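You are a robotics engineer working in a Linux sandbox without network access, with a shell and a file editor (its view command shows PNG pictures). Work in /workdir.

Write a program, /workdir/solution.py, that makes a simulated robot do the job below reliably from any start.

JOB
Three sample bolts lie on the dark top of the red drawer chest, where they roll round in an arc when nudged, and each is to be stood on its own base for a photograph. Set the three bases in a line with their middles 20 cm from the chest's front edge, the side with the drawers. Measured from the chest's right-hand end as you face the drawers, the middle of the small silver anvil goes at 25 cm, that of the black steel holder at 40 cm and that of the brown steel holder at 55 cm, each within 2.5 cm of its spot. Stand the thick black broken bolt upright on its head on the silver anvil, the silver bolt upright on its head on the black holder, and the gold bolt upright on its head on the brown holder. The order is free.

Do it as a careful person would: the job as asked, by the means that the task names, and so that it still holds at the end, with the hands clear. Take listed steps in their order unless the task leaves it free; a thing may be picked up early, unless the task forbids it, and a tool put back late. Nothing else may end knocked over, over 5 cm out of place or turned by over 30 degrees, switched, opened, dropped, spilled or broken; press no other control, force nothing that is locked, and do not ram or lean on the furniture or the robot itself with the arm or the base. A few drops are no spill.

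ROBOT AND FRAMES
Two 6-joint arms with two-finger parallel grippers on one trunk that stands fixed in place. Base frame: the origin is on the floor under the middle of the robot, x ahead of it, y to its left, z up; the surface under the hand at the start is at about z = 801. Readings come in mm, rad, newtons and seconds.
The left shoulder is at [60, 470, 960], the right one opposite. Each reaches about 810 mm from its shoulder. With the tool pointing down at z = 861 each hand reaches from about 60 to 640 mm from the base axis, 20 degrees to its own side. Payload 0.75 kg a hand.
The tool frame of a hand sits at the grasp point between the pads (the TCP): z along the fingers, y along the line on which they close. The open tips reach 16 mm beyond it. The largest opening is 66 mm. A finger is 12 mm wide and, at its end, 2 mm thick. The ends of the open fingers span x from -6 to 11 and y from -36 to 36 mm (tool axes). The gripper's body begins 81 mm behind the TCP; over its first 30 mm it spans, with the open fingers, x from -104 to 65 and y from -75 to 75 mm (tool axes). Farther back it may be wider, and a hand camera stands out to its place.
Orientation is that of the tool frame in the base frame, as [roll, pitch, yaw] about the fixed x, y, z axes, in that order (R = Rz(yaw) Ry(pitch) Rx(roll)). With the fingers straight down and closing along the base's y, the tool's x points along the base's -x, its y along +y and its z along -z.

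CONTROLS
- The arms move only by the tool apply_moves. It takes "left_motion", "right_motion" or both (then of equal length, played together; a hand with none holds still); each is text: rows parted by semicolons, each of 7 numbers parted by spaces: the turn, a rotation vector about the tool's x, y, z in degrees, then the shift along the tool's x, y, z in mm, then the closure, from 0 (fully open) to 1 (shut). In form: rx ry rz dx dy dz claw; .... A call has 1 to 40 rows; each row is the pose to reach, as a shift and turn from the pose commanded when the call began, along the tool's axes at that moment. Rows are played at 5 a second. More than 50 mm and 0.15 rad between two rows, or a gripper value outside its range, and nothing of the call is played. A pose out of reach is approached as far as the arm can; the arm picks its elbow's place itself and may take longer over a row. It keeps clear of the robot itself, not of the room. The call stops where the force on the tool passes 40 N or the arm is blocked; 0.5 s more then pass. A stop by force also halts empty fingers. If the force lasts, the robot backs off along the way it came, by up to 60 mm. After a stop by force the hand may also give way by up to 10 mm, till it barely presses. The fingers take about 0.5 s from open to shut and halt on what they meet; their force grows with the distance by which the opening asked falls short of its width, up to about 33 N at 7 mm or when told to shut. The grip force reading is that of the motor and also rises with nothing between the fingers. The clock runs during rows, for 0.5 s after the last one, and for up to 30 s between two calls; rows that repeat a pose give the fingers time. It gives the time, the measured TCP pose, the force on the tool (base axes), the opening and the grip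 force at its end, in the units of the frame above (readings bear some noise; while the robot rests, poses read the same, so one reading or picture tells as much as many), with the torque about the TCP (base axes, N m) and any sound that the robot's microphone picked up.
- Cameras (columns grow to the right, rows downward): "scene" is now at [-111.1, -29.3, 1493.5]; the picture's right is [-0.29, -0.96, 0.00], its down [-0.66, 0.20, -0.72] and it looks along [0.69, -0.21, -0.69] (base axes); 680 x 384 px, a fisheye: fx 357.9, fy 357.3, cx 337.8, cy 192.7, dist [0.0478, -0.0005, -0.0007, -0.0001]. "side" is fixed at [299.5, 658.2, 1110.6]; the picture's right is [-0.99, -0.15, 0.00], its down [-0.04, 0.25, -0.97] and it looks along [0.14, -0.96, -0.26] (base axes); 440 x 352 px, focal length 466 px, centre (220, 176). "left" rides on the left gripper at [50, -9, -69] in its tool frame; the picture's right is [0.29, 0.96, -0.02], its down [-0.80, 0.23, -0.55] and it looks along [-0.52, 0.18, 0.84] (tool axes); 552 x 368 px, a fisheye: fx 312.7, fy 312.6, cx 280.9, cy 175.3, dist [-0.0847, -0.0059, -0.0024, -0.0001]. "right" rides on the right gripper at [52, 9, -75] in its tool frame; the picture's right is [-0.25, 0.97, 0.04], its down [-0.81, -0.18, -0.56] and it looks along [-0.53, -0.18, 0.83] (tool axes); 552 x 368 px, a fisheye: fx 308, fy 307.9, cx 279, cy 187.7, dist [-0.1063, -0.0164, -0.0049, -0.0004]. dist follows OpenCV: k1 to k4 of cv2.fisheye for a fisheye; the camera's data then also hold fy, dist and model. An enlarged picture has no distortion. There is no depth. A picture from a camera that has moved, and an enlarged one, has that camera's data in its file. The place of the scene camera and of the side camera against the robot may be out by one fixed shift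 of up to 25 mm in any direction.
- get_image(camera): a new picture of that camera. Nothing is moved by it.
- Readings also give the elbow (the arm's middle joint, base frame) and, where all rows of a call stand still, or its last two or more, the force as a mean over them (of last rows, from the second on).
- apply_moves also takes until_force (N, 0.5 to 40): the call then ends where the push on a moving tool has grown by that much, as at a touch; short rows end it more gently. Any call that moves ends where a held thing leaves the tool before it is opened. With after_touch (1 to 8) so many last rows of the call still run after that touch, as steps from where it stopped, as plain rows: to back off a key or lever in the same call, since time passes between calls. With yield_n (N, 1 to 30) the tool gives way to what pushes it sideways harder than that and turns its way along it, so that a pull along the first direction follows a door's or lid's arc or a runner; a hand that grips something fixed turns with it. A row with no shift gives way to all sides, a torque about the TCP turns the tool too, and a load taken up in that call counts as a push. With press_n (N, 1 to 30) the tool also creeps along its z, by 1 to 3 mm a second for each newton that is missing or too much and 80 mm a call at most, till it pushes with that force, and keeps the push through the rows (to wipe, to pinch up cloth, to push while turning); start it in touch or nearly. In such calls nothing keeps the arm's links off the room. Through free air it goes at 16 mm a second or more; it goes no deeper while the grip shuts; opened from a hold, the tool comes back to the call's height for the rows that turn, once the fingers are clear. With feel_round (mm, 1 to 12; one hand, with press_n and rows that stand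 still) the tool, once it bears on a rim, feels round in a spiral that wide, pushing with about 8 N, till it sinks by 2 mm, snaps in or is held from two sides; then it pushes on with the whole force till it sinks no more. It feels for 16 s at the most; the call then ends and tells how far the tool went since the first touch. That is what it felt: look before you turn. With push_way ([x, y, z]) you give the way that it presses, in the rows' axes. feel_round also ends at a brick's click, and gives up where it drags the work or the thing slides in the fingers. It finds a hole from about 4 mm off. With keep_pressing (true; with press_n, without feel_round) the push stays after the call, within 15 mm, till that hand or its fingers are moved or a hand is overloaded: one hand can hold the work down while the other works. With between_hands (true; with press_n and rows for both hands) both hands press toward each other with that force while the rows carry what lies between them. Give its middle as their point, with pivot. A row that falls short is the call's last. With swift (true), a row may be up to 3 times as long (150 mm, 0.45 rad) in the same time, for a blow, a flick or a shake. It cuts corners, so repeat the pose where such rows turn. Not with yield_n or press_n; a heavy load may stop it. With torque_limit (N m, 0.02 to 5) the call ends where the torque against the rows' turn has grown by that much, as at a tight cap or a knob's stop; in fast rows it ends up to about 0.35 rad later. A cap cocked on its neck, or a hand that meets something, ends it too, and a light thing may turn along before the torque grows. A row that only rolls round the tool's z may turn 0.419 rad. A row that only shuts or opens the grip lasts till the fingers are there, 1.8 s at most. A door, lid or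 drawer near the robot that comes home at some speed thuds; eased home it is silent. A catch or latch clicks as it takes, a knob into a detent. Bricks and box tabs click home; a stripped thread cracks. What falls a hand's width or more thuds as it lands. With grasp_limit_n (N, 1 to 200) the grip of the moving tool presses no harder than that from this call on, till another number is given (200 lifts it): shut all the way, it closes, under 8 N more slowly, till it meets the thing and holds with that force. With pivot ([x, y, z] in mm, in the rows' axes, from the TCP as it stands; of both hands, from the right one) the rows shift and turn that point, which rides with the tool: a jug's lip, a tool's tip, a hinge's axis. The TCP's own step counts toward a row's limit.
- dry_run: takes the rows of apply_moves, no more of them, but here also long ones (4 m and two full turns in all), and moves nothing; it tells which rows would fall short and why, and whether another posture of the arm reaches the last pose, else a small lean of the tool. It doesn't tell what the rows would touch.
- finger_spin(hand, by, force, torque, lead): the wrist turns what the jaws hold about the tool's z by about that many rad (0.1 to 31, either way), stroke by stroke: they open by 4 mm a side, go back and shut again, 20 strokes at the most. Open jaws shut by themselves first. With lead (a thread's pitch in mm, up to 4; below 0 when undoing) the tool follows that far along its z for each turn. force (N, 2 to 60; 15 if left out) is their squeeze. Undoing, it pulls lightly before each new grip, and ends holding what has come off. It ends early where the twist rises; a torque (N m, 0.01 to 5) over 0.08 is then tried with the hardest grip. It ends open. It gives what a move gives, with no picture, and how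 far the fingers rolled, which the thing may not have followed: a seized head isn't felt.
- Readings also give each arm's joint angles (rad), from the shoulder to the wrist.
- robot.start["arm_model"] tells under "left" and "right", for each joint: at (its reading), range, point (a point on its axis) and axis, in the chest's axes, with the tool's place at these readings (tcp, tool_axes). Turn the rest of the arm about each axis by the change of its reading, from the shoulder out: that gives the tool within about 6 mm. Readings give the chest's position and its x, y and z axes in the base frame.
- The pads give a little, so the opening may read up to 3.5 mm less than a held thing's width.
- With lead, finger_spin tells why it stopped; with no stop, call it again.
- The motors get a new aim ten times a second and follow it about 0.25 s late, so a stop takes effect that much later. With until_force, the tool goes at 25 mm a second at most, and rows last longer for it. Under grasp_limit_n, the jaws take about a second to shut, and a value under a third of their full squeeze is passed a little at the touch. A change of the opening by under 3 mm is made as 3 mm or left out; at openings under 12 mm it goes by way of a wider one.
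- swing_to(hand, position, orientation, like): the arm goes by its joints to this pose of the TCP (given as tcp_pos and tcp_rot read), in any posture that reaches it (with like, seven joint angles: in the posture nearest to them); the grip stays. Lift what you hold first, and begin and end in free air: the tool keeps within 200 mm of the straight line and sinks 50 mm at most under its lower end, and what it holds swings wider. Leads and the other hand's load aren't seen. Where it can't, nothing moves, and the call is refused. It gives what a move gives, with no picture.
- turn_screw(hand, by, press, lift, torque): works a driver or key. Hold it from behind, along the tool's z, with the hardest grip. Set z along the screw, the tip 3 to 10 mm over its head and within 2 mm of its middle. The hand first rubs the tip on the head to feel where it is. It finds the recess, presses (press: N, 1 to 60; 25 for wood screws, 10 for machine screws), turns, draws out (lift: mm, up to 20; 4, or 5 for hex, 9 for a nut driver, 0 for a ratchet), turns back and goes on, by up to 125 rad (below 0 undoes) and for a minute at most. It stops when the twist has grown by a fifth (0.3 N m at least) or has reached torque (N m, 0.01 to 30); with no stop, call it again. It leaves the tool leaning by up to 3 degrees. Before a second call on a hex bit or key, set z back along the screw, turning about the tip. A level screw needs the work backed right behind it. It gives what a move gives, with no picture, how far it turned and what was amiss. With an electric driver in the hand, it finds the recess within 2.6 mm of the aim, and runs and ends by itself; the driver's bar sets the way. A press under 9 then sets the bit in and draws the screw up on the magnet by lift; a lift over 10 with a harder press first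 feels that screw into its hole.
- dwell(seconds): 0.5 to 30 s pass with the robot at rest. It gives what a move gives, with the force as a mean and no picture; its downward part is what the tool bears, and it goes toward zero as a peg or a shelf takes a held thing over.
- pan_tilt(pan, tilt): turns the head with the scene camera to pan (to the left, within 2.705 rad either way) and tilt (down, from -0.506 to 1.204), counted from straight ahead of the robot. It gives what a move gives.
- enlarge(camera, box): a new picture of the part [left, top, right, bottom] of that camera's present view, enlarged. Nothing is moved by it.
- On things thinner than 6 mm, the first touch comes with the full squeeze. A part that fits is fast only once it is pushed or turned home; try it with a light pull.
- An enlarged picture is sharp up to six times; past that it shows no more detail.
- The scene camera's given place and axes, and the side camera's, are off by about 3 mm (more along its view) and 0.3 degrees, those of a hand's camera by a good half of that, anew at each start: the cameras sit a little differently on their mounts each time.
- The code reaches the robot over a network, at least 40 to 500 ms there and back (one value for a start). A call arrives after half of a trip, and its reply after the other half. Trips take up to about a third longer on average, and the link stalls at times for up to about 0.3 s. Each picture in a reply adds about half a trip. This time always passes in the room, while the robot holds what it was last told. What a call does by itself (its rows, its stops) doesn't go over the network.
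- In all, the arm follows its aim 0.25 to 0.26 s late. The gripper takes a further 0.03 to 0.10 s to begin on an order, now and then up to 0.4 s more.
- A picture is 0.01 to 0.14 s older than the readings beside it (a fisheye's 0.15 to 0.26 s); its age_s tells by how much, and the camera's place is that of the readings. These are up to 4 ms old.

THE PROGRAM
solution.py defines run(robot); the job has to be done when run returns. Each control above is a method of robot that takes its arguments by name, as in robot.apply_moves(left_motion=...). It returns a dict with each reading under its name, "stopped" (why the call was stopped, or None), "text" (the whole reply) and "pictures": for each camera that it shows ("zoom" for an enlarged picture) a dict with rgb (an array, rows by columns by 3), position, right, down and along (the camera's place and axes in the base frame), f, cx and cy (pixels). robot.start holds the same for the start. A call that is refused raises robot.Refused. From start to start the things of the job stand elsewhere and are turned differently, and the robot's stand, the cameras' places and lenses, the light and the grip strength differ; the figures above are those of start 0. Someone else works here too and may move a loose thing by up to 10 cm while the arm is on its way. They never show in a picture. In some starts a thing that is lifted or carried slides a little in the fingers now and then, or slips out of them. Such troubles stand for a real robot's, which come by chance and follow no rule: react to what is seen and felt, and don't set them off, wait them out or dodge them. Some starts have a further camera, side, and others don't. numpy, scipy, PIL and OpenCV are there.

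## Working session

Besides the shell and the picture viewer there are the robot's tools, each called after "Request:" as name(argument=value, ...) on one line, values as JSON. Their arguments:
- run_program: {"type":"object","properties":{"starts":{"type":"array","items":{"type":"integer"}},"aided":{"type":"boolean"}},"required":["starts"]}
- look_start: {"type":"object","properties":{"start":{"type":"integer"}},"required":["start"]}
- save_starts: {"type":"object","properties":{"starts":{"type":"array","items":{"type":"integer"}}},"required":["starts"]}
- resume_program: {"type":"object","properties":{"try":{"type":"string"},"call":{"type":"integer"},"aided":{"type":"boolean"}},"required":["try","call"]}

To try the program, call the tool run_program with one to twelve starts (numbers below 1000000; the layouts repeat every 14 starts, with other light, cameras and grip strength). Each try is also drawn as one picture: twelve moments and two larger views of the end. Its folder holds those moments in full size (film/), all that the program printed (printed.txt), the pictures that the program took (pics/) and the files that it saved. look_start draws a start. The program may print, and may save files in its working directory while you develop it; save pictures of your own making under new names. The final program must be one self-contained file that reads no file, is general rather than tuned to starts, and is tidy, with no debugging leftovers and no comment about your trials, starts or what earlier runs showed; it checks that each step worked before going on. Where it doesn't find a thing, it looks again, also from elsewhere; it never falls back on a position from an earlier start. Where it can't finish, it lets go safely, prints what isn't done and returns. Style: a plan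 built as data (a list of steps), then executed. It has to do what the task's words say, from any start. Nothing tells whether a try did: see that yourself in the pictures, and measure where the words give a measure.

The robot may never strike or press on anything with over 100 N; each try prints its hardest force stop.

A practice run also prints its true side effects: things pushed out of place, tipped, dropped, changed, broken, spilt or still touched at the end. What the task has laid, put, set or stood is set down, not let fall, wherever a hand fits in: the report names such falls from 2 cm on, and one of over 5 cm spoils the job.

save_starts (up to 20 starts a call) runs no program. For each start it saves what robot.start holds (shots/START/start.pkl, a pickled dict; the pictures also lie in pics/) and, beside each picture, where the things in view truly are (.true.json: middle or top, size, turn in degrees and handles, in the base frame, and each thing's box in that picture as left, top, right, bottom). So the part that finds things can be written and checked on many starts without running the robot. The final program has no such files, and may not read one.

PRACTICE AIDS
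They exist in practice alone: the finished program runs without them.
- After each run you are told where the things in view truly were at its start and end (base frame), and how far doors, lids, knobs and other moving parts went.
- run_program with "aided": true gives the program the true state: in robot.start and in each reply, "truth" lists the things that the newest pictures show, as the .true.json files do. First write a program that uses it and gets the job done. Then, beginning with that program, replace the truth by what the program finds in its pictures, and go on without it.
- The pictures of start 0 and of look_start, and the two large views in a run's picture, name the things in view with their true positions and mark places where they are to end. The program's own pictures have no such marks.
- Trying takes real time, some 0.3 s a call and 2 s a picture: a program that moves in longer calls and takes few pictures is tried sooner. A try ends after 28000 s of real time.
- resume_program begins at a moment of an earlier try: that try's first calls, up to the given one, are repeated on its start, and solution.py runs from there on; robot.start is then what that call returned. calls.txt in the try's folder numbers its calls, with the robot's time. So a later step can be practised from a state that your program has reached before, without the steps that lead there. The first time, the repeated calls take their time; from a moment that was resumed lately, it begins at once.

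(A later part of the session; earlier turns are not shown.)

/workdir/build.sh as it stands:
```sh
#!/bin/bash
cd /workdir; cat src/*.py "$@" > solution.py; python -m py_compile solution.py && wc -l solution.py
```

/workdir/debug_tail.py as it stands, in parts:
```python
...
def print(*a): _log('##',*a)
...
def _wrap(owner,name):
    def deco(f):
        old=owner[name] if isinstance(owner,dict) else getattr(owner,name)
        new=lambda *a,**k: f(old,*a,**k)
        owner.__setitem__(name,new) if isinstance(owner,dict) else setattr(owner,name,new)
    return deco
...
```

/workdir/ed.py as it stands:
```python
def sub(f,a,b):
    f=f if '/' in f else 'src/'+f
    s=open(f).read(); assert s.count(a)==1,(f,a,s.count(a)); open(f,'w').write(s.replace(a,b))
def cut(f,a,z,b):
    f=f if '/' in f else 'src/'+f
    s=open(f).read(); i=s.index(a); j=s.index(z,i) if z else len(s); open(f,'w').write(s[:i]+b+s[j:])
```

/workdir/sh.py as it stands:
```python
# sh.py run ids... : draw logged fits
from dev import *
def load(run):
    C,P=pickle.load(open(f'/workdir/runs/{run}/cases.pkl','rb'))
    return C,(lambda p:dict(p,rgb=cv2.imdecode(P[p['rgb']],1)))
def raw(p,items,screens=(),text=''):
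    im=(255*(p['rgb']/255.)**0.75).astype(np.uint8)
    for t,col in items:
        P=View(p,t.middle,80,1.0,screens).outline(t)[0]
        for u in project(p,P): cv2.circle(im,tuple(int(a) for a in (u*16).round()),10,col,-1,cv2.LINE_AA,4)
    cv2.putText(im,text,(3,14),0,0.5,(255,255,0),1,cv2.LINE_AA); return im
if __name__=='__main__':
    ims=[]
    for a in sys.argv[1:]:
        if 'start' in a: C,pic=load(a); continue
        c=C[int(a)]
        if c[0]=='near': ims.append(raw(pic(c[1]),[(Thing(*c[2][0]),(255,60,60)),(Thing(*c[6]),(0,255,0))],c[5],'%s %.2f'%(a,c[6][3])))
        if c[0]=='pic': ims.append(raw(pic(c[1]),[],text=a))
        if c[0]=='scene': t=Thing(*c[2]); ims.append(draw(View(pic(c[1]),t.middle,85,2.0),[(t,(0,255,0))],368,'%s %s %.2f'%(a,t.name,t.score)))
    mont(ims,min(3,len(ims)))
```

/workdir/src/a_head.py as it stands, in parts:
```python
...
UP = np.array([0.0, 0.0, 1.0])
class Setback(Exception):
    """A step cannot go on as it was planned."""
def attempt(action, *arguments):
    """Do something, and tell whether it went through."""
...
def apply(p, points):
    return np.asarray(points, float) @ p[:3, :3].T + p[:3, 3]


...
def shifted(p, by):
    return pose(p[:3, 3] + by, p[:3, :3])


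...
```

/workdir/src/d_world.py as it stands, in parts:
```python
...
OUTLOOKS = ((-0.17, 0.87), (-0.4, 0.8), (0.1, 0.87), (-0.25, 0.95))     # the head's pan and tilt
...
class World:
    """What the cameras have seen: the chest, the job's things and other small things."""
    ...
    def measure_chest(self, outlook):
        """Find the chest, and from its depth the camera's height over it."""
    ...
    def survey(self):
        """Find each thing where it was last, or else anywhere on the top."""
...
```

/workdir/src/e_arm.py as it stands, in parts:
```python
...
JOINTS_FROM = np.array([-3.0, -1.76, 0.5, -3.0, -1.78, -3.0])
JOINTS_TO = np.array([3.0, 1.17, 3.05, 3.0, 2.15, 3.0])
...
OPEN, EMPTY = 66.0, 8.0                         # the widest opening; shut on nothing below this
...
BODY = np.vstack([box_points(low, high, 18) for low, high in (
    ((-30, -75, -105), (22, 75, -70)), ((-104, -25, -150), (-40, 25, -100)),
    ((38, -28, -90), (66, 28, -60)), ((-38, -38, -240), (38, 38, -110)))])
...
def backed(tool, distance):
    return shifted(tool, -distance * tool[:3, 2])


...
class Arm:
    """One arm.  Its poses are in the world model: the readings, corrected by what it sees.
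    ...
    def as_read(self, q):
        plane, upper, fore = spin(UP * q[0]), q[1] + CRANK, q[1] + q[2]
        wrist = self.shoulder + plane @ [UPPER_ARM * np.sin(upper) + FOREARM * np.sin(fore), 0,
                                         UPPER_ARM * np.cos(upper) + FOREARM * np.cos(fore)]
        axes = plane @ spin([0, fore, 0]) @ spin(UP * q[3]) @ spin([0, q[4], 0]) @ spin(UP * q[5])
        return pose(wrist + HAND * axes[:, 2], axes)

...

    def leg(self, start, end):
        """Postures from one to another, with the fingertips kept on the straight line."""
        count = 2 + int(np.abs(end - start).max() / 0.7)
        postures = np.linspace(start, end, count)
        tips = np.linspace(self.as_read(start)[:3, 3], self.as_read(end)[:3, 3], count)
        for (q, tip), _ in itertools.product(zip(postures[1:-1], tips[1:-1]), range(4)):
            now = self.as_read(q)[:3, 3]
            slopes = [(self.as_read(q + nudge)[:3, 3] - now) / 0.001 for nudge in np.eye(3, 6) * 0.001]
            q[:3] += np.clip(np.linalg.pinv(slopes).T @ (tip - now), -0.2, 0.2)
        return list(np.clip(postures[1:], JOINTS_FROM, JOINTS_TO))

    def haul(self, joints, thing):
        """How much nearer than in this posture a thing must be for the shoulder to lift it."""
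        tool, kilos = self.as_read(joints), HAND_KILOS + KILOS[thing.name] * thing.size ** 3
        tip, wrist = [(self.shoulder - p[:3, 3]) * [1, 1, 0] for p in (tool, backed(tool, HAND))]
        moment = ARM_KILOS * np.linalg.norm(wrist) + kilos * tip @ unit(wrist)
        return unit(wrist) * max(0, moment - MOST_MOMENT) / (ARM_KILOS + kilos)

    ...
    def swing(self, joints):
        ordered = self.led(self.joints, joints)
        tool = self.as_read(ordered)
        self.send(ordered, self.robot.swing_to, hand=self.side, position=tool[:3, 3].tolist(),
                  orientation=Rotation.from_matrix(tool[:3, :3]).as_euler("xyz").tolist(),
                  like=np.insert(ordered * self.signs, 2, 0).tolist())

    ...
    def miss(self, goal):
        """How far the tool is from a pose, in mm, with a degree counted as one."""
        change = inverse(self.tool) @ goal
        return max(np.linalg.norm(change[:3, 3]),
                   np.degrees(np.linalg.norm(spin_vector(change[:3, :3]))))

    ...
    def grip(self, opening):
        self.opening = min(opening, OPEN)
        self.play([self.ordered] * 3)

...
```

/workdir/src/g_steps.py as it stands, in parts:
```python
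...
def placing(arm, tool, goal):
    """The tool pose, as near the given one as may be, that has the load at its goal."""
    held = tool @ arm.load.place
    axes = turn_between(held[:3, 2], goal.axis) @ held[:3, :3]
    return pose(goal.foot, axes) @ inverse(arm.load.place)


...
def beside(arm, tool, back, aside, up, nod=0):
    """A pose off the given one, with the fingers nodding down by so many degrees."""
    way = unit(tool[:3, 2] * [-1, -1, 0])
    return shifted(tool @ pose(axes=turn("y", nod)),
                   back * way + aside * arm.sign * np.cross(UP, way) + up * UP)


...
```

```bash
cd /workdir && for r in 014_start34 014_start35; do echo == $r; W=260 ./lg $r 0 9999 | grep -v '## the' | grep -E '^ ?[0-9.]+ (swing|glide|!! refused|## )' | grep -B1 -A2 '!! refused' | sed 's/ miss.*//; s/.hand.: .right., //; s/.orientation.: [^]]*\]//' ; done
```

```text
== 014_start34
353.9 swing r [378.5 -270.6 858.1] [0.62, 0.15, 2.24, -0.65, 0.41, -0.73]
353.9 !! refused swing_to {'position': [430.81, -276.23, 874.64], , 'like': [0.48, 0.1, 0.0, 2.32, -0.67, 0.0, -0.12]}
355.3 swing r [363.9 -222.2 868.] [0.63, 0.12, 2.34, -0.27, 0.03, -0.38]
356.5 swing r [349.2 -173.7 876.] [0.76, 0.18, 2.41, 0.11, -0.35, -0.03]
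--
510.7 swing r [392.6 -432.9 860.9] [0.23, 0.07, 2.32, -0.62, 0.49, -0.32]
510.7 !! refused swing_to {'position': [431.5, -429.44, 874.58], , 'like': [0.04, -0.01, 0.0, 2.5, -0.92, -0.16, 0.12]}
512.3 swing r [368.5 -377.8 869.4] [0.19, -0.04, 2.6, -0.66, -0.13, -0.02]
513.8 swing r [345. -324. 875.7] [0.15, 0.09, 2.73, -0.7, -0.75, 0.29]
== 014_start35
483.7 swing r [444.1 -205.9 858.9] [0.59, 0.28, 2.1, -0.41, 0.08, 2.16]
483.7 !! refused swing_to {'position': [490.42, -196.47, 877.44], , 'like': [0.51, 0.33, 0.0, 2.05, -1.0, -0.17, 1.57]}
485.5 swing r [428.4 -178.8 855.] [0.63, 0.3, 2.12, -0.62, -0.03, 1.65]
486.9 swing r [416.1 -150.4 864.8] [0.66, 0.3, 2.12, -0.82, -0.13, 1.13]
--
670.6 swing r [446.8 -351.5 859.5] [0.38, 0.17, 2.17, -0.54, 0.39, -1.02]
670.6 !! refused swing_to {'position': [465.82, -337.26, 891.77], , 'like': [0.31, 0.08, 0.0, 2.32, -0.53, -0.05, -0.42]}
670.6 !! refused swing_to {'position': [438.04, -289.48, 891.16], , 'like': [0.44, 0.06, 0.0, 2.34, -0.13, -0.03, -0.66]}
674.3 swing r [444. -368.4 850.5] [0.43, 0.3, 1.97, -0.54, 0.82, -1.66]
678.3 glide r by [-0.9 0.5 -20.6]
--
735.1 swing r [447.9 -351.6 859.6] [0.41, 0.18, 2.16, -0.68, 0.45, -0.89]
735.1 !! refused swing_to {'position': [465.89, -335.75, 891.11], , 'like': [0.34, 0.08, 0.0, 2.28, -0.68, 0.07, -0.26]}
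736.7 swing r [448.6 -351.4 880.3] [0.41, 0.14, 2.13, -0.59, 0.51, -0.99]
738.4 swing r [424. -287.1 879.9] [0.45, 0.08, 2.29, -0.04, 0.12, -0.76]
```

View /workdir/runs/014_start35/film.png

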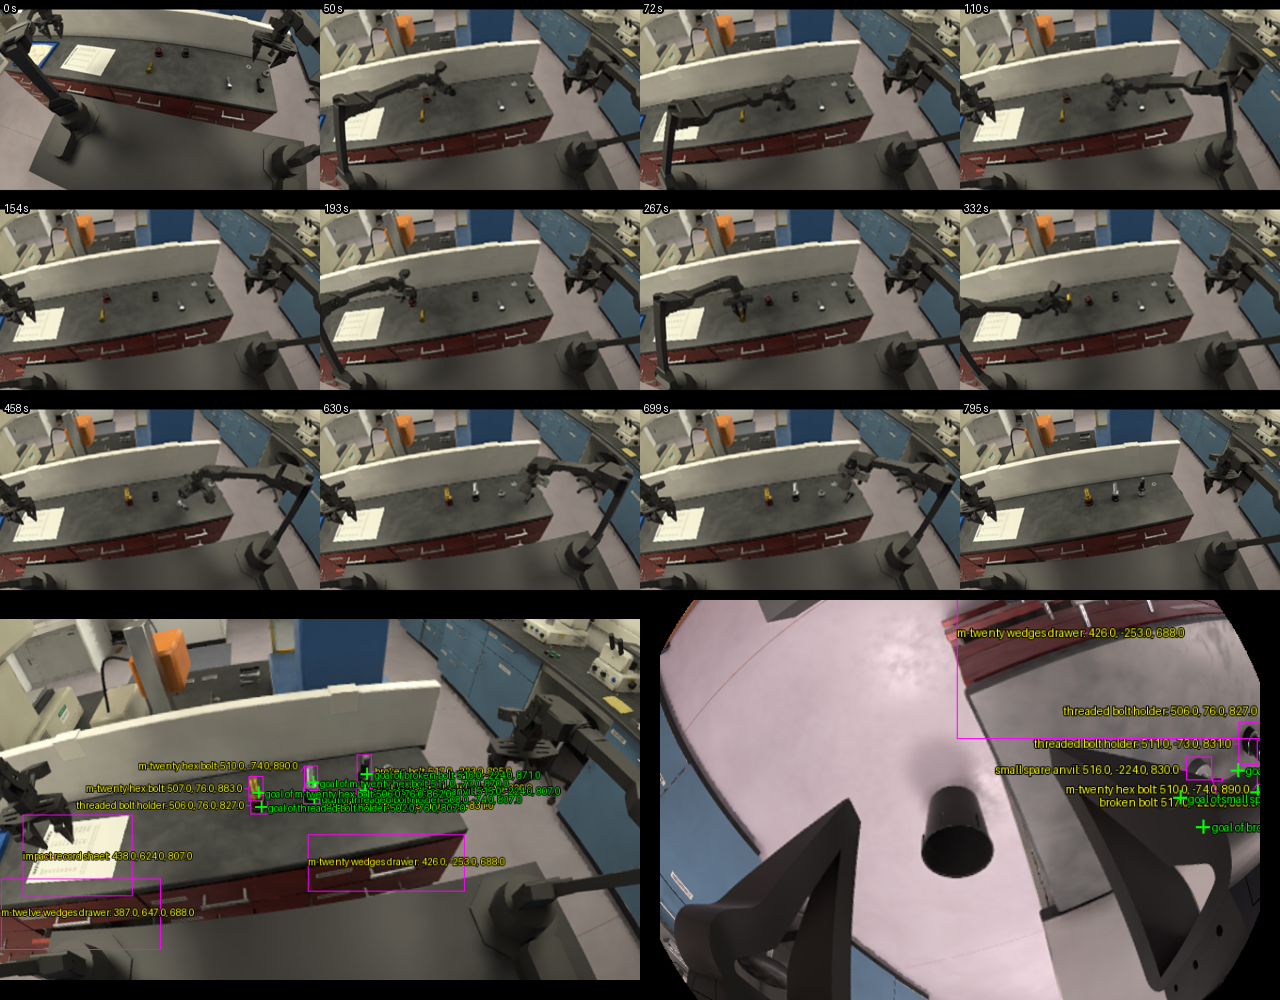

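```bash
cd /workdir && cat > t21.py <<'E'
from sh import *
rows=[]
for d in sorted(glob.glob('runs/01*_*')+glob.glob('runs/009_*')):
    C,pic=load(d[5:])
    for c in C:
        if c[0]=='move' and c[9]=='swing_to': rows.append((d[5:],c[1],c[2],c[6],c[7]))
pickle.dump(rows,open('swings.pkl','wb'))
q5=np.array([abs(r[3][4]) for r in rows]); print(len(rows),np.histogram(q5,[0,.03,.06,.1,.15,.2,.25,.3,.4,3])[0])
for r in sorted(rows,key=lambda r:abs(r[3][4])):
    if abs(r[3][4])<0.05 or (abs(r[3][4])<0.3 and abs(r[3][3])>0.5): print(r[0],r[1][0],r[2][3:],r[3][3:],(1000*(r[3]-r[4])).round().astype(int))
E
python t21.py; grep -h "refused a move" runs/014*/log.txt | head -1
```

```text
1303 [   4    4   19   22   31   36   39   81 1067]
013_start22 r [0.14 0.69 0.01] [ 0.27 -0.01 -0.06] [  4 -38   5  25 -18 -22]
009_start2 r [-0.09  0.7   0.07] [-0.19  0.01  0.05] [  1 -38   3  10 -12  -9]
009_start4 r [ 0.01 -0.52 -0.02] [-0.    0.02  0.02] [ -3 -43 -20  55   4 -53]
014_start34 r [-0.65  0.42 -0.73] [-0.27  0.02 -0.38] [ -3 -41   6 -60 -16  75]
011_start26 r [ 0.17 -0.66 -0.17] [ 0.1   0.03 -0.13] [ -2 -30   5  13   1 -12]
014_start35 r [-0.42  0.08  2.18] [-0.62 -0.04  1.64] [  0 -42   5  90 -15 -98]
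013_start32 l [-0.17 -0.64  0.19] [-0.1   0.05  0.13] [  2 -35   3  34  11 -34]
013_start22 r [-1.22  0.55  1.72] [-1.48  0.07  1.5 ] [  1 -48   4 -12  -8   5]
010_start4 r [ 0.65  0.76 -0.53] [ 1.32  0.07 -0.99] [  5  -2   4 -11  -7  16]
014_start35 r [-0.86 -0.59  0.36] [-0.56  0.08  0.21] [  6 -35   6 -67   6  72]
011_start31 r [ 1.93 -0.59 -1.29] [ 1.28  0.08 -0.88] [ -2 -28   2 -48   3  52]
009_start3 l [-0.94  0.32  0.59] [-1.38 -0.1   1.02] [ -5 -10 -14 -18 -12  18]
014_start34 r [-0.61  0.49 -0.33] [-0.66 -0.14 -0.02] [ -5 -37   3 -15 -19  14]
011_start31 r [ 0.65  0.8  -0.54] [ 1.33  0.14 -1.02] [  6   1   1 -11 -13  16]
014_start35 r [-0.7  -0.02  1.74] [-0.74 -0.15  1.03] [  2 -47   1   3  -5  -7]
013_start22 r [-1.8  -0.48  1.28] [-1.17  0.16  0.8 ] [  8 -27   6 -28   9  38]
009_start3 l [-1.21 -0.46  1.  ] [-0.84  0.19  0.54] [  3 -55  -1  28   7 -31]
009_start3 r [-0.8  -0.42  0.28] [-0.52  0.19  0.16] [  7 -25 -12 -27   5  31]
010_start4 r [ 1.65 -0.42 -1.24] [ 1.08  0.2  -0.83] [ -1 -28   5   3  -2   3]
014_start35 r [-0.74 -0.14  1.04] [-1.03 -0.25  0.6 ] [  1 -21 -10   7 -15 -21]
009_start3 r [-0.73  0.32  0.42] [-1.13 -0.25  0.61] [ -3  -9   5  22 -12 -19]
009_start3 l [ 0.29  0.89 -0.54] [ 0.73  0.26 -0.72] [ -1 -20   1  -8 -10  11]
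011_start31 r [-0.72  0.3   0.41] [-1.1  -0.26  0.59] [ -6  -5   3   1 -12  -3]
011_start20 r [-0.6   0.29  0.33] [-0.94 -0.27  0.48] [ -7  -8   3  15 -18 -13]
014_start34 l [0.38 0.95 0.29] [ 0.5   0.27 -0.06] [  3 -53   8  12 -15 -10]
011_start20 r [-0.29  0.81  0.2 ] [-0.62  0.28  0.35] [  0 -43   5 -18 -15  20]
014_start35 r [-0.04  0.12 -0.76] [ 0.51 -0.28 -0.52] [  4  -7   1  16 -14  -6]
011_start31 r [-0.34  0.86  0.24] [-0.73  0.29  0.41] [ -3 -42   5 -10 -12   7]
353.9 ## the right arm refused a move: it found no way there; nothing moved
```

```bash
cd /workdir && cat > t22.py <<'E'
from sh import *
import re
class R: 
    start={f'{s}_{k}':v for s in('left','right') for k,v in(('tcp_pos',[0,0,0]),('tcp_rot',[0,0,0]),('joint angles',[0]*7),('width',66))}
A={s:Arm(R,None,s) for s in('left','right')}
rows=[(r[0],r[1],r[2],r[3],'ok') for r in pickle.load(open('swings.pkl','rb'))]
ref=[('014_start34',[0.62,0.15,2.24,-0.65,0.41,-0.73],[0.48,0.1,2.32,-0.67,0,-0.12]),('014_start34',[0.23,0.07,2.32,-0.62,0.49,-0.32],[0.04,-0.01,2.5,-0.92,-0.16,0.12]),
('014_start35',[0.59,0.28,2.1,-0.41,0.08,2.16],[0.51,0.33,2.05,-1,-0.17,1.57]),('014_start35',[0.38,0.17,2.17,-0.54,0.39,-1.02],[0.31,0.08,2.32,-0.53,-0.05,-0.42]),
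('014_start35',[0.38,0.17,2.17,-0.54,0.39,-1.02],[0.44,0.06,2.34,-0.13,-0.03,-0.66]),('014_start35',[0.41,0.18,2.16,-0.68,0.45,-0.89],[0.34,0.08,2.28,-0.68,0.07,-0.26])]
rows+=[(r,'right',np.array(a),np.array(b),'REF') for r,a,b in ref]
out=[]
for run,s,a,b,k in rows:
    if not run.startswith('014'): continue
    z=np.array([apply(A[s].as_read(q),BODY)[:,2] for q in np.linspace(a,b,9)]); i,j=np.unravel_index(z.argmin(),z.shape)
    t=A[s].as_read(b)
    out.append((run,z.min().round(),k,s[0],i,BODY[j].round(),'up in tool',t[2,:3],'q',b[3:],'wrist z',backed(t,200)[2,3].round()))
for run in('014_start34','014_start35'):
    o=sorted([o for o in out if o[0]==run],key=lambda o:o[1])
    for n,x in enumerate(o):
        if n<12 or x[2]=='REF': print(n,*x)
E
python t22.py; grep -h "refused" runs/009_start3/log.txt | head -3;  grep -B3 "refused" runs/009_start3/log.txt | cut -c1-150 | head
```

```text
0 014_start34 843.0 ok l 0 [ 66. -28. -60.] up in tool [-0.82  0.08 -0.56] q [ 0.13 -0.15 -0.01] wrist z 1053.0
1 014_start34 843.0 ok r 8 [ 66. -28. -60.] up in tool [-0.86  0.05 -0.5 ] q [-0.71 -0.77  0.31] wrist z 972.0
2 014_start34 843.0 ok r 0 [ 66. -28. -60.] up in tool [-0.84 -0.22 -0.49] q [-0.63 -0.45  0.18] wrist z 1030.0
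3 014_start34 846.0 ok l 7 [ 66. -28. -60.] up in tool [-0.87  0.05 -0.49] q [ 0.62 -0.4  -0.39] wrist z 974.0
4 014_start34 851.0 ok r 8 [ 66. -28. -60.] up in tool [-0.79  0.04 -0.61] q [ 0.12 -0.36 -0.03] wrist z 990.0
5 014_start34 854.0 ok r 8 [ 66. -28. -60.] up in tool [-0.8   0.07 -0.6 ] q [ 0.05 -0.37  0.05] wrist z 992.0
6 014_start34 854.0 ok r 0 [ 66. -28. -60.] up in tool [-0.81 -0.03 -0.58] q [-0.18 -0.17  0.12] wrist z 1053.0
7 014_start34 864.0 ok l 0 [ 66. -28. -60.] up in tool [-0.67  0.07 -0.74] q [ 0.38  0.44 -0.42] wrist z 1051.0
8 014_start34 870.0 ok r 8 [ 66.  28. -60.] up in tool [-0.57 -0.37 -0.74] q [-0.66 -0.14 -0.02] wrist z 1021.0
9 014_start34 873.0 REF r 8 [ 66.  28. -60.] up in tool [-0.54 -0.42 -0.73] q [-0.92 -0.16  0.12] wrist z 1022.0
10 014_start34 876.0 ok r 8 [ 66.  28. -60.] up in tool [-0.51 -0.39 -0.77] q [-0.27  0.02 -0.38] wrist z 1028.0
11 014_start34 876.0 REF r 0 [-30.  75. -70.] up in tool [-0.46 -0.47 -0.75] q [-0.67  0.   -0.12] wrist z 1027.0
0 014_start35 852.0 ok r 0 [ 22. -75. -70.] up in tool [-0.71  0.29 -0.64] q [-0.74 -0.15  1.03] wrist z 1017.0
1 014_start35 854.0 ok r 0 [-30. -75. -70.] up in tool [-0.35  0.61 -0.71] q [-0.62 -0.04  1.64] wrist z 1013.0
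2 014_start35 854.0 ok r 0 [ 66. -28. -60.] up in tool [-0.77 -0.2  -0.61] q [-1.03 -0.25  0.6 ] wrist z 1016.0
3 014_start35 856.0 ok l 0 [ 66. -28. -60.] up in tool [-0.75  0.06 -0.66] q [-0.03  0.07  0.11] wrist z 1085.0
4 014_start35 856.0 ok r 8 [-30. -75. -70.] up in tool [ 0.09  0.62 -0.78] q [-0.41  0.07  2.17] wrist z 1007.0
5 014_start35 864.0 REF r 8 [ 66. -28. -60.] up in tool [-0.58  0.49 -0.65] q [-1.   -0.17  1.57] wrist z 1007.0
6 014_start35 865.0 ok l 6 [ 66. -28. -60.] up in tool [-0.82  0.09 -0.56] q [ 0.36 -0.28 -0.17] wrist z 1002.0
7 014_start35 865.0 ok r 0 [ 66.  28. -60.] up in tool [-0.71 -0.29 -0.64] q [-0.56  0.08  0.21] wrist z 1089.0
8 014_start35 876.0 ok r 8 [ 66.  28. -60.] up in tool [-0.78 -0.11 -0.61] q [ 0.51 -0.28 -0.52] wrist z 1016.0
9 014_start35 881.0 ok r 0 [ 66.  28. -60.] up in tool [-0.76 -0.09 -0.64] q [-0.03  0.1  -0.09] wrist z 1096.0
10 014_start35 882.0 ok l 0 [ 66. -28. -60.] up in tool [-0.69  0.06 -0.72] q [-0.06  0.46  0.17] wrist z 1067.0
11 014_start35 883.0 ok r 0 [-30.  75. -70.] up in tool [ 0.22 -0.49 -0.84] q [-0.61  0.51 -0.98] wrist z 1073.0
12 014_start35 883.0 REF r 0 [-30.  75. -70.] up in tool [-0.37 -0.56 -0.75] q [-0.68  0.07 -0.26] wrist z 1041.0
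13 014_start35 884.0 REF r 0 [-30.  75. -70.] up in tool [-0.43 -0.56 -0.71] q [-0.53 -0.05 -0.42] wrist z 1033.0
14 014_start35 884.0 REF r 0 [-30.  75. -70.] up in tool [-0.49 -0.49 -0.72] q [-0.13 -0.03 -0.66] wrist z 1035.0
304.6 ## the left arm refused a move: it found no way there; nothing moved
303.1 swing l [403.  177.9 856.5] [-0.5, 0.43, 1.73, -0.56, 0.93, 0.13] miss [-0.5 -0.   1.1] lead [  3 -48  -2  -8   0   3]
304.6 !! call 281 swing_to None ['stops so far: 9, the hardest at 40 N']
304.6 swing l [413.6 113.3 864.3] [-0.68, 0.37, 1.92, -0.96, 0.3, 0.61] miss [ 2.1  1.5 -0.3] lead [ -6 -52   6 -25 -15  19]
304.6 ## the left arm refused a move: it found no way there; nothing moved
```

```bash
cd /workdir && cat > e1.py <<'E'
from ed import *
cut('e_arm.py','    def leg(self','    def haul(','''    def leg(self, start, end):
        """Stops between two postures: the fingertips on a straight line, the wrist never straight."""
        count = 2 + int(np.abs(end - start).max() / 0.7)
        stops = np.linspace(start, end, count)[1:]
        stops[:, 4] = np.copysign(np.maximum(np.abs(stops[:, 4]), 0.3), stops[:, 4])
        tips = np.linspace(self.as_read(start)[:3, 3], self.as_read(end)[:3, 3], count)[1:]
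        for (q, tip), _ in itertools.product(zip(stops, tips), range(4)):
            now = self.as_read(q)[:3, 3]
            slopes = [1000 * (self.as_read(q + nudge / 1000)[:3, 3] - now) for nudge in np.eye(3, 6)]
            q[:3] += np.clip(np.linalg.pinv(slopes).T @ (tip - now), -0.2, 0.2)
        return list(np.clip(stops, JOINTS_FROM, JOINTS_TO))

''')
E
python e1.py && cat > scenC.py <<'E'

# ---- scenario C: each bolt is let go once beside its base
_DROPPED=set()
@_wrap(globals(),'lower')
def _(old,arm,tool,goal,base,watch_base):
    if goal.name not in _DROPPED:
        _DROPPED.add(goal.name); rng=np.random.default_rng(int(abs(arm.world.chest[0,3])*100)+len(_DROPPED))
        a=rng.uniform(-0.3,1.8); r=base.thickness/2+rng.uniform(3,9)
        attempt(arm.settle,beside(arm,placing(arm,tool,goal),r*np.cos(a),r*np.sin(a),6),2)
        print('TEST drop',goal.name); arm.grip(OPEN)
        attempt(arm.settle,shifted(backed(arm.tool,50),30*UP),10); arm.grip(0)
        raise Setback('test')
    old(arm,tool,goal,base,watch_base)
E
./build.sh debug_tail.py scenC.py; python sim.py | cut -c1-120
```

```text
1622 solution.pyTraceback (most recent call last):
  File "/workdir/sim.py", line 33, in <module>
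    for st in Planner(w,arms).plan(): execute(w,st)
                                      ~~~~~~~^^^^^^
  File "src", line 1406, in execute
  File "src", line 1395, in leave
  File "src", line 1373, in set_on_base
  File "src", line 953, in see_resting
  File "src", line 565, in face
AttributeError: 'Kin' object has no attribute 'pan_tilt'
```

Request:
run_program(starts=[36,37])

```text
start 36: the program ran to its end; ended at 974 s after 701 calls; force stops 0; side effects: none; picture: runs/015_start36/film.png
truly, at the start (base frame, mm): threaded bolt holder middle [433.0, -21.0, 822.0], turned -113.0 degrees; fixture chest top top [433.0, 363.0, 799.0], turned -90.0 degrees; m-twenty hex bolt middle [376.0, -257.0, 812.0], turned -90.0 degrees; small spare anvil middle [568.0, -449.0, 823.0], turned -60.0 degrees; broken bolt middle [401.0, -437.0, 815.0], turned -90.0 degrees; threaded bolt holder middle [532.0, 109.0, 819.0], turned 145.0 degrees; m-twenty hex bolt middle [398.0, 163.0, 812.0], turned -90.0 degrees; m-sixteen washer middle [554.0, -294.0, 801.0], turned -53.0 degrees; m-sixteen wedges drawer middle [334.0, 138.0, 680.0], slid to 37.3 (shut 0.0, open 240.0); m-twenty wedges drawer middle [369.0, -312.0, 680.0], slid to 0.0 (shut 0.0, open 240.0); wedge test plate middle [345.0, 140.0, 654.0], turned -90.0 degrees
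truly, at the end (base frame, mm): threaded bolt holder middle [462.0, -132.0, 822.0], turned -124.0 degrees; fixture chest top top [433.0, 363.0, 799.0], turned -90.0 degrees; m-twenty hex bolt middle [463.0, -133.0, 882.0], turned 20.0 degrees; small spare anvil middle [463.0, -289.0, 823.0], turned 5.0 degrees; broken bolt middle [464.0, -288.0, 889.0], turned -138.0 degrees; threaded bolt holder middle [459.0, 14.0, 819.0], turned 139.0 degrees; m-twenty hex bolt middle [460.0, 12.0, 874.0], turned 160.0 degrees; impact record sheet middle [424.0, 563.0, 800.0], its own corners [[308.0, 422.0, 800.0], [517.0, 407.0, 799.0], [540.0, 703.0, 800.0], [330.0, 719.0, 800.0]], 100% lying open; m-twelve wedges drawer middle [348.0, 588.0, 680.0], slid to 25.5 (shut 0.0, open 240.0); m-sixteen washer middle [554.0, -293.0, 801.0], turned -53.0 degrees; m-twenty wedges drawer middle [369.0, -312.0, 680.0], slid to 0.0 (shut 0.0, open 240.0); wedge test plate middle [341.0, 255.0, 653.0], turned -90.0 degrees
truly, parts that move: m-sixteen wedges drawer slides from 0 (shut) to 240 (open) mm: 37.3 at the start, 37.3 to 37.3 on the way, 37.3 at the end; m-twenty wedges drawer slides from 0 (shut) to 240 (open) mm: 0 at the start, 0 to 0 on the way, 0 at the end; m-twelve wedges drawer slides from 0 (shut) to 240 (open) mm: 25.5 at the start, 25.5 to 25.5 on the way, 25.5 at the end; m-twenty holders drawer slides from 0 (shut) to 240 (open) mm: 0 at the start, 0 to 0 on the way, 0 at the end; m-sixteen holders drawer slides from 0 (shut) to 240 (open) mm: 47.1 at the start, 47.1 to 47.1 on the way, 47.1 at the end; m-twenty washers drawer slides from 0 (shut) to 240 (open) mm: 47.2 at the start, 47.2 to 47.2 on the way, 47.2 at the end
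calls 695 t 970 real 1835 TEST drop gold bolt|test|left arm refused a move: it found no way there; nothing m|left arm refused a move: it found no way there; nothing m|gold bolt did not get to brown holder|left arm refused a move: it found no way there; nothing m|left arm refused a move: it found no way there; nothing m|gold bolt did not get to brown holder|left arm refused a move: it found no way there; nothing m|left arm refused a move: it found no way there; nothing m|gold bolt did not get to brown holder|TEST drop silver bolt|test|TEST drop broken bolt|test|move broken bolt to a handier place|Done: each bolt stands on its base.

start 37: the program ran to its end; ended at 753 s after 624 calls; force stops 0; side effects: none; picture: runs/015_start37/film.png
truly, at the start (base frame, mm): threaded bolt holder middle [559.0, -19.0, 820.0], turned -144.0 degrees; fixture chest top top [445.0, 433.0, 796.0], turned -86.0 degrees; m-twenty hex bolt middle [437.0, -189.0, 809.0], turned -86.0 degrees; small spare anvil middle [526.0, -279.0, 817.0], turned 120.0 degrees; broken bolt middle [476.0, -367.0, 811.0], turned -86.0 degrees; threaded bolt holder middle [568.0, 242.0, 816.0], turned -141.0 degrees; m-twenty hex bolt middle [426.0, 231.0, 809.0], turned -86.0 degrees; m-twenty wedges drawer middle [434.0, -244.0, 677.0], slid to 0.0 (shut 0.0, open 240.0); m-sixteen washer middle [641.0, -210.0, 797.0], turned -59.0 degrees; m-sixteen wedges drawer middle [363.0, 202.0, 677.0], slid to 38.3 (shut 0.0, open 240.0); wedge test plate middle [374.0, 204.0, 651.0], turned -86.0 degrees; wedge test plate middle [388.0, 98.0, 652.0], turned -86.0 degrees; wedge test plate middle [361.0, 319.0, 650.0], turned -86.0 degrees
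truly, at the end (base frame, mm): threaded bolt holder middle [515.0, -63.0, 820.0], turned -146.0 degrees; fixture chest top top [445.0, 433.0, 796.0], turned -86.0 degrees; m-twenty hex bolt middle [515.0, -64.0, 881.0], turned -150.0 degrees; small spare anvil middle [524.0, -212.0, 817.0], turned 130.0 degrees; broken bolt middle [525.0, -211.0, 880.0], turned 116.0 degrees; threaded bolt holder middle [502.0, 83.0, 816.0], turned -175.0 degrees; m-twenty hex bolt middle [501.0, 83.0, 873.0], turned 140.0 degrees; impact record sheet middle [421.0, 632.0, 796.0], its own corners [[316.0, 483.0, 796.0], [526.0, 484.0, 796.0], [525.0, 781.0, 796.0], [316.0, 780.0, 796.0]], 100% lying open; m-twelve wedges drawer middle [369.0, 653.0, 677.0], slid to 0.0 (shut 0.0, open 240.0); wedge test plate middle [361.0, 319.0, 650.0], turned -86.0 degrees; m-twenty wedges drawer middle [434.0, -244.0, 677.0], slid to 0.0 (shut 0.0, open 240.0)
truly, parts that move: m-twenty wedges drawer slides from 0 (shut) to 240 (open) mm: 0 at the start, 0 to 0 on the way, 0 at the end; m-sixteen wedges drawer slides from 0 (shut) to 240 (open) mm: 38.3 at the start, 38.3 to 38.3 on the way, 38.3 at the end; m-twelve wedges drawer slides from 0 (shut) to 240 (open) mm: 0 at the start, 0 to 0 on the way, 0 at the end; m-twenty holders drawer slides from 0 (shut) to 240 (open) mm: 0 at the start, 0 to 0 on the way, 0 at the end
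calls 620 t 750 real 1421 TEST drop gold bolt|test|left arm refused a move: it found no way there; nothing m|TEST drop silver bolt|test|right arm refused a move: it found no way there; nothing |right arm refused a move: it found no way there; nothing |silver bolt did not get to black holder|right arm refused a move: it found no way there; nothing |TEST drop broken bolt|test|move broken bolt to a handier place|Done: each bolt stands on its base.
```

```bash
cd /workdir && cat > refs <<'E'
#!/bin/bash
for d in runs/$1_*; do r=$(basename $d); echo == $r; W=260 ./lg $r 0 9999 | grep -v '## the' | grep -E '^ ?[0-9.]+ (swing|glide|!! refused|## )' | grep -B1 '!! refused' | grep -v '^--' | sed 's/ miss.*//; s/.hand.: .[a-z]*., //; s/.orientation.: [^]]*\]//; s/refused swing_to..position..//' ; done
E
chmod +x refs; ./refs 015; sed -n 1,50p sim.py
```

```text
== 015_start36
246.8 swing l [451.7 119.5 858.5] [-0.77, 0.43, 1.81, 0.2, 0.3, -1.95]
246.8 !! refused swing_to {'position': [462.38, 113.41, 881.34], , 'like': [0.64, 0.4, 0.0, 1.99, -0.85, -0.3, 1.54]}
248.7 swing l [416.2 99.5 863.5] [-0.88, 0.39, 1.87, 0.53, 0.3, -1.33]
248.7 !! refused swing_to {'position': [377.92, 68.14, 894.8], , 'like': [0.81, 0.31, 0.0, 2.08, -0.89, -0.31, 0.71]}
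322.6 swing l [450.3 119.9 854.5] [-0.76, 0.44, 1.8, 0.1, 0.33, -1.88]
322.6 !! refused swing_to {'position': [457.53, 114.74, 887.42], , 'like': [0.68, 0.37, 0.0, 2.04, -0.45, -0.31, 1.2]}
324.3 swing l [426.1 102.9 860.] [-0.82, 0.41, 1.84, 0.12, 0.3, -1.28]
324.3 !! refused swing_to {'position': [398.06, 75.63, 888.32], , 'like': [0.85, 0.34, 0.0, 2.1, -0.14, -0.31, 0.68]}
396.7 swing l [456.6 120.4 856.9] [-0.76, 0.44, 1.8, 0.17, 0.3, -1.94]
396.7 !! refused swing_to {'position': [462.55, 112.96, 889.93], , 'like': [0.64, 0.38, 0.0, 1.99, -0.85, -0.31, 1.56]}
398.6 swing l [419.1 98.4 863.6] [-0.88, 0.4, 1.86, 0.51, 0.3, -1.32]
398.6 !! refused swing_to {'position': [377.18, 65.68, 893.64], , 'like': [0.82, 0.31, 0.0, 2.08, -0.86, -0.31, 0.69]}
== 015_start37
225.5 swing l [489. 172.8 861.6] [-0.63, 0.36, 1.89, 0.23, 0.3, -1.0]
225.5 !! refused swing_to {'position': [474.45, 178.34, 900.02], , 'like': [0.54, 0.28, 0.0, 2.13, -0.61, -0.31, 0.44]}
379.8 swing r [492.5 -187.8 858.8] [0.64, 0.4, 1.87, -0.2, 0.3, 1.82]
379.8 !! refused swing_to {'position': [492.4, -168.2, 879.77], , 'like': [0.52, 0.38, 0.0, 2.02, -0.9, -0.31, 1.49]}
379.8 !! refused swing_to {'position': [446.79, -138.13, 890.22], , 'like': [0.64, 0.31, 0.0, 2.11, -0.62, -0.31, 1.29]}
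456.6 swing r [485.1 -186.2 858.9] [0.64, 0.4, 1.85, -0.12, 0.35, 1.8]
456.6 !! refused swing_to {'position': [485.0, -168.2, 886.23], , 'like': [0.57, 0.35, 0.0, 2.08, -0.41, -0.31, 1.11]}
# kinematic stand-in for the robot: checks planning and routes offline
from dev import *
import dev
class Kin:
    class Refused(Exception): pass
    def __init__(s): s.start=pickle.load(open('/workdir/shots/0/start.pkl','rb'))
def fake(arm,stats):
    def send(ordered,control,**k):
        if 'like' in k:
            P=np.array([arm.as_read(q)[:3,3] for q in np.linspace(arm.joints,ordered,12)])
            stats['sink']=max(stats['sink'],min(P[0,2],P[-1,2])-P[:,2].min()); stats['swings']+=1
        if arm.load:
            h=arm.load.at(arm.tool_at(ordered)@arm.load.place); low=h.skin()[:,2].min()
            floor=max([TOP]+[t.top[2] for t in arm.world.things.values() if np.linalg.norm((t.top-h.foot)[:2])<10])
            stats['high'][h.name[:5]]=max(stats['high'].get(h.name[:5],0),int(low-TOP))
            if low<floor-3: return
        arm.joints=arm.ordered=ordered
        near=[t for t in arm.world.things.values() if t.distance([apply(arm.tool,PADS)])[0]==0]+([arm.load] if arm.load else [])
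        arm.width=max([arm.opening]+[t.thickness-1 for t in near])
    arm.send=send; arm.picture=lambda:None; arm.sight=lambda p,t,*a,**k:Sighting(arm.joints,t,t.at(inverse(arm.tool)@t.place),0); arm.see_load=lambda *a:True
Kin.apply_moves=Kin.swing_to=Kin.dwell=None
def setup(c,t,cl):
    r=Kin(); w=World(r); w.chest=c; w.clutter=cl; w.things={a[0]:Thing(*a) for a in t}; w.survey=w.still_there=lambda *a:True
    arms=[Arm(r,w,h) for h in('left','right')]; stats=dict(sink=0,swings=0,high={})
    for a in arms: fake(a,stats); a.joints=a.ordered=a.rest
    return w,arms,stats
dev.print=lambda *a:None
if __name__=='__main__':
  W=pickle.load(open('worlds.pkl','rb'))
  for s in W:
    w,arms,stats=setup(*W[s]); t0=time.time()
    try:
        for st in Planner(w,arms).plan(): execute(w,st)
    except Setback as e: print('SETBACK',st.words,e)
    print(s,'%.1f'%(time.time()-t0),'sink %.0f'%stats['sink'],stats['swings'],stats['high'])
```

```bash
cd /workdir && cat > expS.py <<'E'

def run(robot):
    world = World(robot)
    arms = [Arm(robot, world, side) for side in ("left", "right")]
    for arm in arms: attempt(arm.swing, arm.rest)
    world.measure_chest(OUTLOOKS[0]); world.survey(); arm=arms[1]
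    def sw(q):
        try: arm.swing(np.array(q,float)); return 'ok' if np.abs(arm.joints-q).max()<0.15 else 'other%s'%arm.joints.round(2)
        except Setback as e: return 'REF' if 'no way' in str(e) else str(e)
    pairs=[([0.4,1.87,-0.2,0.3,1.82],[0.38,2.02,-0.9,-0.31,1.49]),([0.15,2.24,-0.65,0.41,-0.73],[0.1,2.32,-0.67,0.0,-0.12]),([0.39,1.87,-0.53,0.3,1.33],[0.31,2.08,-0.89,-0.31,0.71]),
           ([0.41,1.84,-0.12,0.3,1.28],[0.34,2.1,-0.14,-0.31,0.68]),([0.41,1.84,-0.12,0.3,0.2],[0.34,2.1,-0.14,-0.31,0.1])]
    for lift in (0.6,0.3,0.15):
        out=[]
        for a,b in pairs:
            a,b=np.r_[0.5,a],np.r_[0.45,b]; a[1]-=lift; b[1]-=lift
            out.append((sw(a),sw(b),sw(b),int(arm.reading[2,3])))
        print(lift,out)
    attempt(arm.travel,arm.rest)
E
./build.sh expS.py
```

```text
1531 solution.py
```

Request:
run_program(starts=[37])

```text
start 37: the program ran to its end; ended at 104 s after 62 calls; force stops 0; side effects: none; picture: runs/016_start37/film.png
truly, at the start (base frame, mm): threaded bolt holder middle [559.0, -19.0, 820.0], turned -144.0 degrees; fixture chest top top [445.0, 433.0, 796.0], turned -86.0 degrees; m-twenty hex bolt middle [437.0, -189.0, 809.0], turned -86.0 degrees; small spare anvil middle [526.0, -279.0, 817.0], turned 120.0 degrees; broken bolt middle [476.0, -367.0, 811.0], turned -86.0 degrees; threaded bolt holder middle [568.0, 242.0, 816.0], turned -141.0 degrees; m-twenty hex bolt middle [426.0, 231.0, 809.0], turned -86.0 degrees; m-twenty wedges drawer middle [434.0, -244.0, 677.0], slid to 0.0 (shut 0.0, open 240.0); m-sixteen washer middle [641.0, -210.0, 797.0], turned -59.0 degrees; m-sixteen wedges drawer middle [363.0, 202.0, 677.0], slid to 38.3 (shut 0.0, open 240.0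); wedge test plate middle [374.0, 204.0, 651.0], turned -86.0 degrees; wedge test plate middle [388.0, 98.0, 652.0], turned -86.0 degrees; wedge test plate middle [361.0, 319.0, 650.0], turned -86.0 degrees
truly, at the end (base frame, mm): threaded bolt holder middle [559.0, -19.0, 820.0], turned -144.0 degrees; fixture chest top top [445.0, 433.0, 796.0], turned -86.0 degrees; m-twenty hex bolt middle [437.0, -189.0, 809.0], turned -86.0 degrees; small spare anvil middle [526.0, -279.0, 817.0], turned 120.0 degrees; broken bolt middle [476.0, -367.0, 811.0], turned -86.0 degrees; threaded bolt holder middle [568.0, 242.0, 816.0], turned -141.0 degrees; m-twenty hex bolt middle [426.0, 231.0, 809.0], turned -86.0 degrees; impact record sheet middle [421.0, 632.0, 796.0], its own corners [[316.0, 483.0, 796.0], [526.0, 484.0, 796.0], [525.0, 781.0, 796.0], [316.0, 780.0, 796.0]], 100% lying open; m-twelve wedges drawer middle [369.0, 653.0, 677.0], slid to 0.0 (shut 0.0, open 240.0); wedge test plate middle [361.0, 319.0, 650.0], turned -86.0 degrees; m-twenty wedges drawer middle [434.0, -244.0, 677.0], slid to 0.0 (shut 0.0, open 240.0); m-sixteen wedges drawer middle [363.0, 202.0, 677.0], slid to 38.3 (shut 0.0, open 240.0)
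truly, parts that move: m-twenty wedges drawer slides from 0 (shut) to 240 (open) mm: 0 at the start, 0 to 0 on the way, 0 at the end; m-sixteen wedges drawer slides from 0 (shut) to 240 (open) mm: 38.3 at the start, 38.3 to 38.3 on the way, 38.3 at the end; m-twelve wedges drawer slides from 0 (shut) to 240 (open) mm: 0 at the start, 0 to 0 on the way, 0 at the end; m-twenty holders drawer slides from 0 (shut) to 240 (open) mm: 0 at the start, 0 to 0 on the way, 0 at the end
0.6 [('ok', 'ok', 'ok', 1192), ('ok', 'other[ 0.45 -0.5   2.33 -0.52 -0.   -0.28]', 'ok', 1126), ('other[ 0.5  -0.21  1.87 -0.81  0.3   1.62]', 'ok', 'ok', 1195), ('ok', 'ok', 'ok', 1193), ('ok', 'ok', 'ok', 1193)]
0.3 [('ok', 'ok', 'ok', 1037), ('ok', 'ok', 'ok', 1004), ('ok', 'ok', 'ok', 1050), ('ok', 'ok', 'ok', 1044), ('ok', 'ok', 'ok', 1044)]
0.15 [('ok', 'ok', 'ok', 956), ('ok', 'other[ 0.45 -0.05  2.32 -0.49  0.   -0.32]', 'other[ 0.45 -0.05  2.32 -0.49 -0.   -0.29]', 942), ('other[ 0.5   0.24  1.88 -0.87  0.3   1.68]', 'ok', 'ok', 973), ('ok', 'ok', 'ok', 967), ('ok', 'ok', 'ok', 966)]
```

```bash
cd /workdir && cat > expS.py <<'E'

def run(robot):
    world = World(robot)
    arms = [Arm(robot, world, side) for side in ("left", "right")]
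    for arm in arms: attempt(arm.swing, arm.rest)
    world.measure_chest(OUTLOOKS[0]); world.survey(); arm=arms[1]; arm.grip(19)
    def sw(q):
        arm.leads[:,3]=arm.leads[:,5]=0
        try: arm.swing(np.array(q,float)); return '%d'%arm.reading[2,3]
        except Setback as e: return 'REF' if 'no way' in str(e) else str(e)
    pairs=[([0.4,1.87,-0.2,0.3,1.82],[0.38,2.02,-0.9,-0.31,1.49]),([0.15,2.24,-0.65,0.41,-0.73],[0.1,2.32,-0.67,0.0,-0.12]),([0.39,1.87,-0.53,0.3,1.33],[0.31,2.08,-0.89,-0.31,0.71]),
           ([0.41,1.84,-0.12,0.3,1.28],[0.34,2.1,-0.14,-0.31,0.68]),([0.41,1.84,-0.12,0.3,0.2],[0.34,2.1,-0.14,-0.31,0.1])]
    sw([0.9,0,1.87,-0.2,0.3,1.8])
    for lift in (0.08,0.04,0.0):
        out=[]
        for a,b in pairs:
            a,b=np.r_[0.92,a],np.r_[0.85,b]; a[1]-=lift; b[1]+=0.04-lift
            out.append(' '.join((sw(a),sw(b),sw(a),sw(b))))
        print(lift,out)
    attempt(arm.travel,arm.rest)
E
./build.sh expS.py
```

```text
1533 solution.py
```

Request:
run_program(starts=[37])

```text
start 37: the program ran to its end; ended at 135 s after 79 calls; force stops 0; side effects: none; picture: runs/017_start37/film.png
truly, at the start (base frame, mm): threaded bolt holder middle [559.0, -19.0, 820.0], turned -144.0 degrees; fixture chest top top [445.0, 433.0, 796.0], turned -86.0 degrees; m-twenty hex bolt middle [437.0, -189.0, 809.0], turned -86.0 degrees; small spare anvil middle [526.0, -279.0, 817.0], turned 120.0 degrees; broken bolt middle [476.0, -367.0, 811.0], turned -86.0 degrees; threaded bolt holder middle [568.0, 242.0, 816.0], turned -141.0 degrees; m-twenty hex bolt middle [426.0, 231.0, 809.0], turned -86.0 degrees; m-twenty wedges drawer middle [434.0, -244.0, 677.0], slid to 0.0 (shut 0.0, open 240.0); m-sixteen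 washer middle [641.0, -210.0, 797.0], turned -59.0 degrees; m-sixteen wedges drawer middle [363.0, 202.0, 677.0], slid to 38.3 (shut 0.0, open 240.0); wedge test plate middle [374.0, 204.0, 651.0], turned -86.0 degrees; wedge test plate middle [388.0, 98.0, 652.0], turned -86.0 degrees; wedge test plate middle [361.0, 319.0, 650.0], turned -86.0 degrees
truly, at the end (base frame, mm): threaded bolt holder middle [559.0, -19.0, 820.0], turned -144.0 degrees; fixture chest top top [445.0, 433.0, 796.0], turned -86.0 degrees; m-twenty hex bolt middle [437.0, -189.0, 809.0], turned -86.0 degrees; small spare anvil middle [526.0, -279.0, 817.0], turned 120.0 degrees; broken bolt middle [476.0, -367.0, 811.0], turned -86.0 degrees; threaded bolt holder middle [568.0, 242.0, 816.0], turned -141.0 degrees; m-twenty hex bolt middle [426.0, 231.0, 809.0], turned -86.0 degrees; impact record sheet middle [421.0, 632.0, 796.0], its own corners [[316.0, 483.0, 796.0], [526.0, 484.0, 796.0], [525.0, 781.0, 796.0], [316.0, 780.0, 796.0]], 100% lying open; m-twelve wedges drawer middle [369.0, 653.0, 677.0], slid to 0.0 (shut 0.0, open 240.0); wedge test plate middle [361.0, 319.0, 650.0], turned -86.0 degrees; m-twenty wedges drawer middle [434.0, -244.0, 677.0], slid to 0.0 (shut 0.0, open 240.0); m-sixteen wedges drawer middle [363.0, 202.0, 677.0], slid to 38.3 (shut 0.0, open 240.0)
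truly, parts that move: m-twenty wedges drawer slides from 0 (shut) to 240 (open) mm: 0 at the start, 0 to 0 on the way, 0 at the end; m-sixteen wedges drawer slides from 0 (shut) to 240 (open) mm: 38.3 at the start, 38.3 to 38.3 on the way, 38.3 at the end; m-twelve wedges drawer slides from 0 (shut) to 240 (open) mm: 0 at the start, 0 to 0 on the way, 0 at the end; m-twenty holders drawer slides from 0 (shut) to 240 (open) mm: 0 at the start, 0 to 0 on the way, 0 at the end
0.08 ['896 902 883 905', '885 895 883 896', '902 911 910 911', '904 906 901 902', '903 903 904 902']
0.04 ['877 883 862 885', '869 878 868 879', '880 889 889 890', '883 883 883 882', '882 882 882 882']
0.0 ['857 862 842 863', '853 861 853 862', '860 870 869 870', '865 863 859 861', '861 862 862 861']
```

```bash
cd /workdir && grep -n -E " 37[89]\.| 38[01]\." runs/015_start37/calls.txt | cut -c1-140 | head; W=150 ./lg 015_start37 368 383 'swing|glide|grip|refused' | cut -c1-150
```

```text
311:311 379.8 s swing_to
312:312 381.4 s apply_moves
370.5 glide r by [-0.9 0.9 -22.] miss [-0.4 -0.7 0.9] [-0. -0.4 -0.1] z 819.6 lead [-4 -1 0 10 -2 -8] F [4.3, 2.5, 5.7]
373.6 grip 0.0 18.5 33.0 moved [-0.1 0.8 0.3]
375.2 glide r by [0. 0. 30.] miss [-2.3 -2.3 -13.6] [-1. 1.2 -0.1] z 836.2 lead [-4 -52 -13 7 3 0] F [-2.6, -0.6, -12.2]
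376.5 glide r by [2.3 2.3 13.6] miss [0.4 0.3 0.9] [0. -0. 0.] z 850.7 lead [-4 -51 -10 9 0 -2] F [0.3, 2.3, -12.4]
379.8 swing r [492.5 -187.8 858.8] [0.64, 0.4, 1.87, -0.2, 0.3, 1.82] miss [-0.6 1. 0.2] lead [3 -52 3 -14 -6 7]
379.8 !! refused swing_to {'hand': 'right', 'position': [492.4, -168.2, 879.77], 'orientation': [2.36, 0.62, 2.91], 'like': [0.52, 0.38, 0.0, 2.02, -0
379.8 ## the right arm refused a move: it found no way there; nothing moved
379.8 !! refused swing_to {'hand': 'right', 'position': [446.79, -138.13, 890.22], 'orientation': [2.31, 0.6, 2.9], 'like': [0.64, 0.31, 0.0, 2.11, -0
379.8 ## the right arm refused a move: it found no way there; nothing moved
381.4 grip 0.0 18.5 32.4 moved [0.1 -0.1 0.]
```

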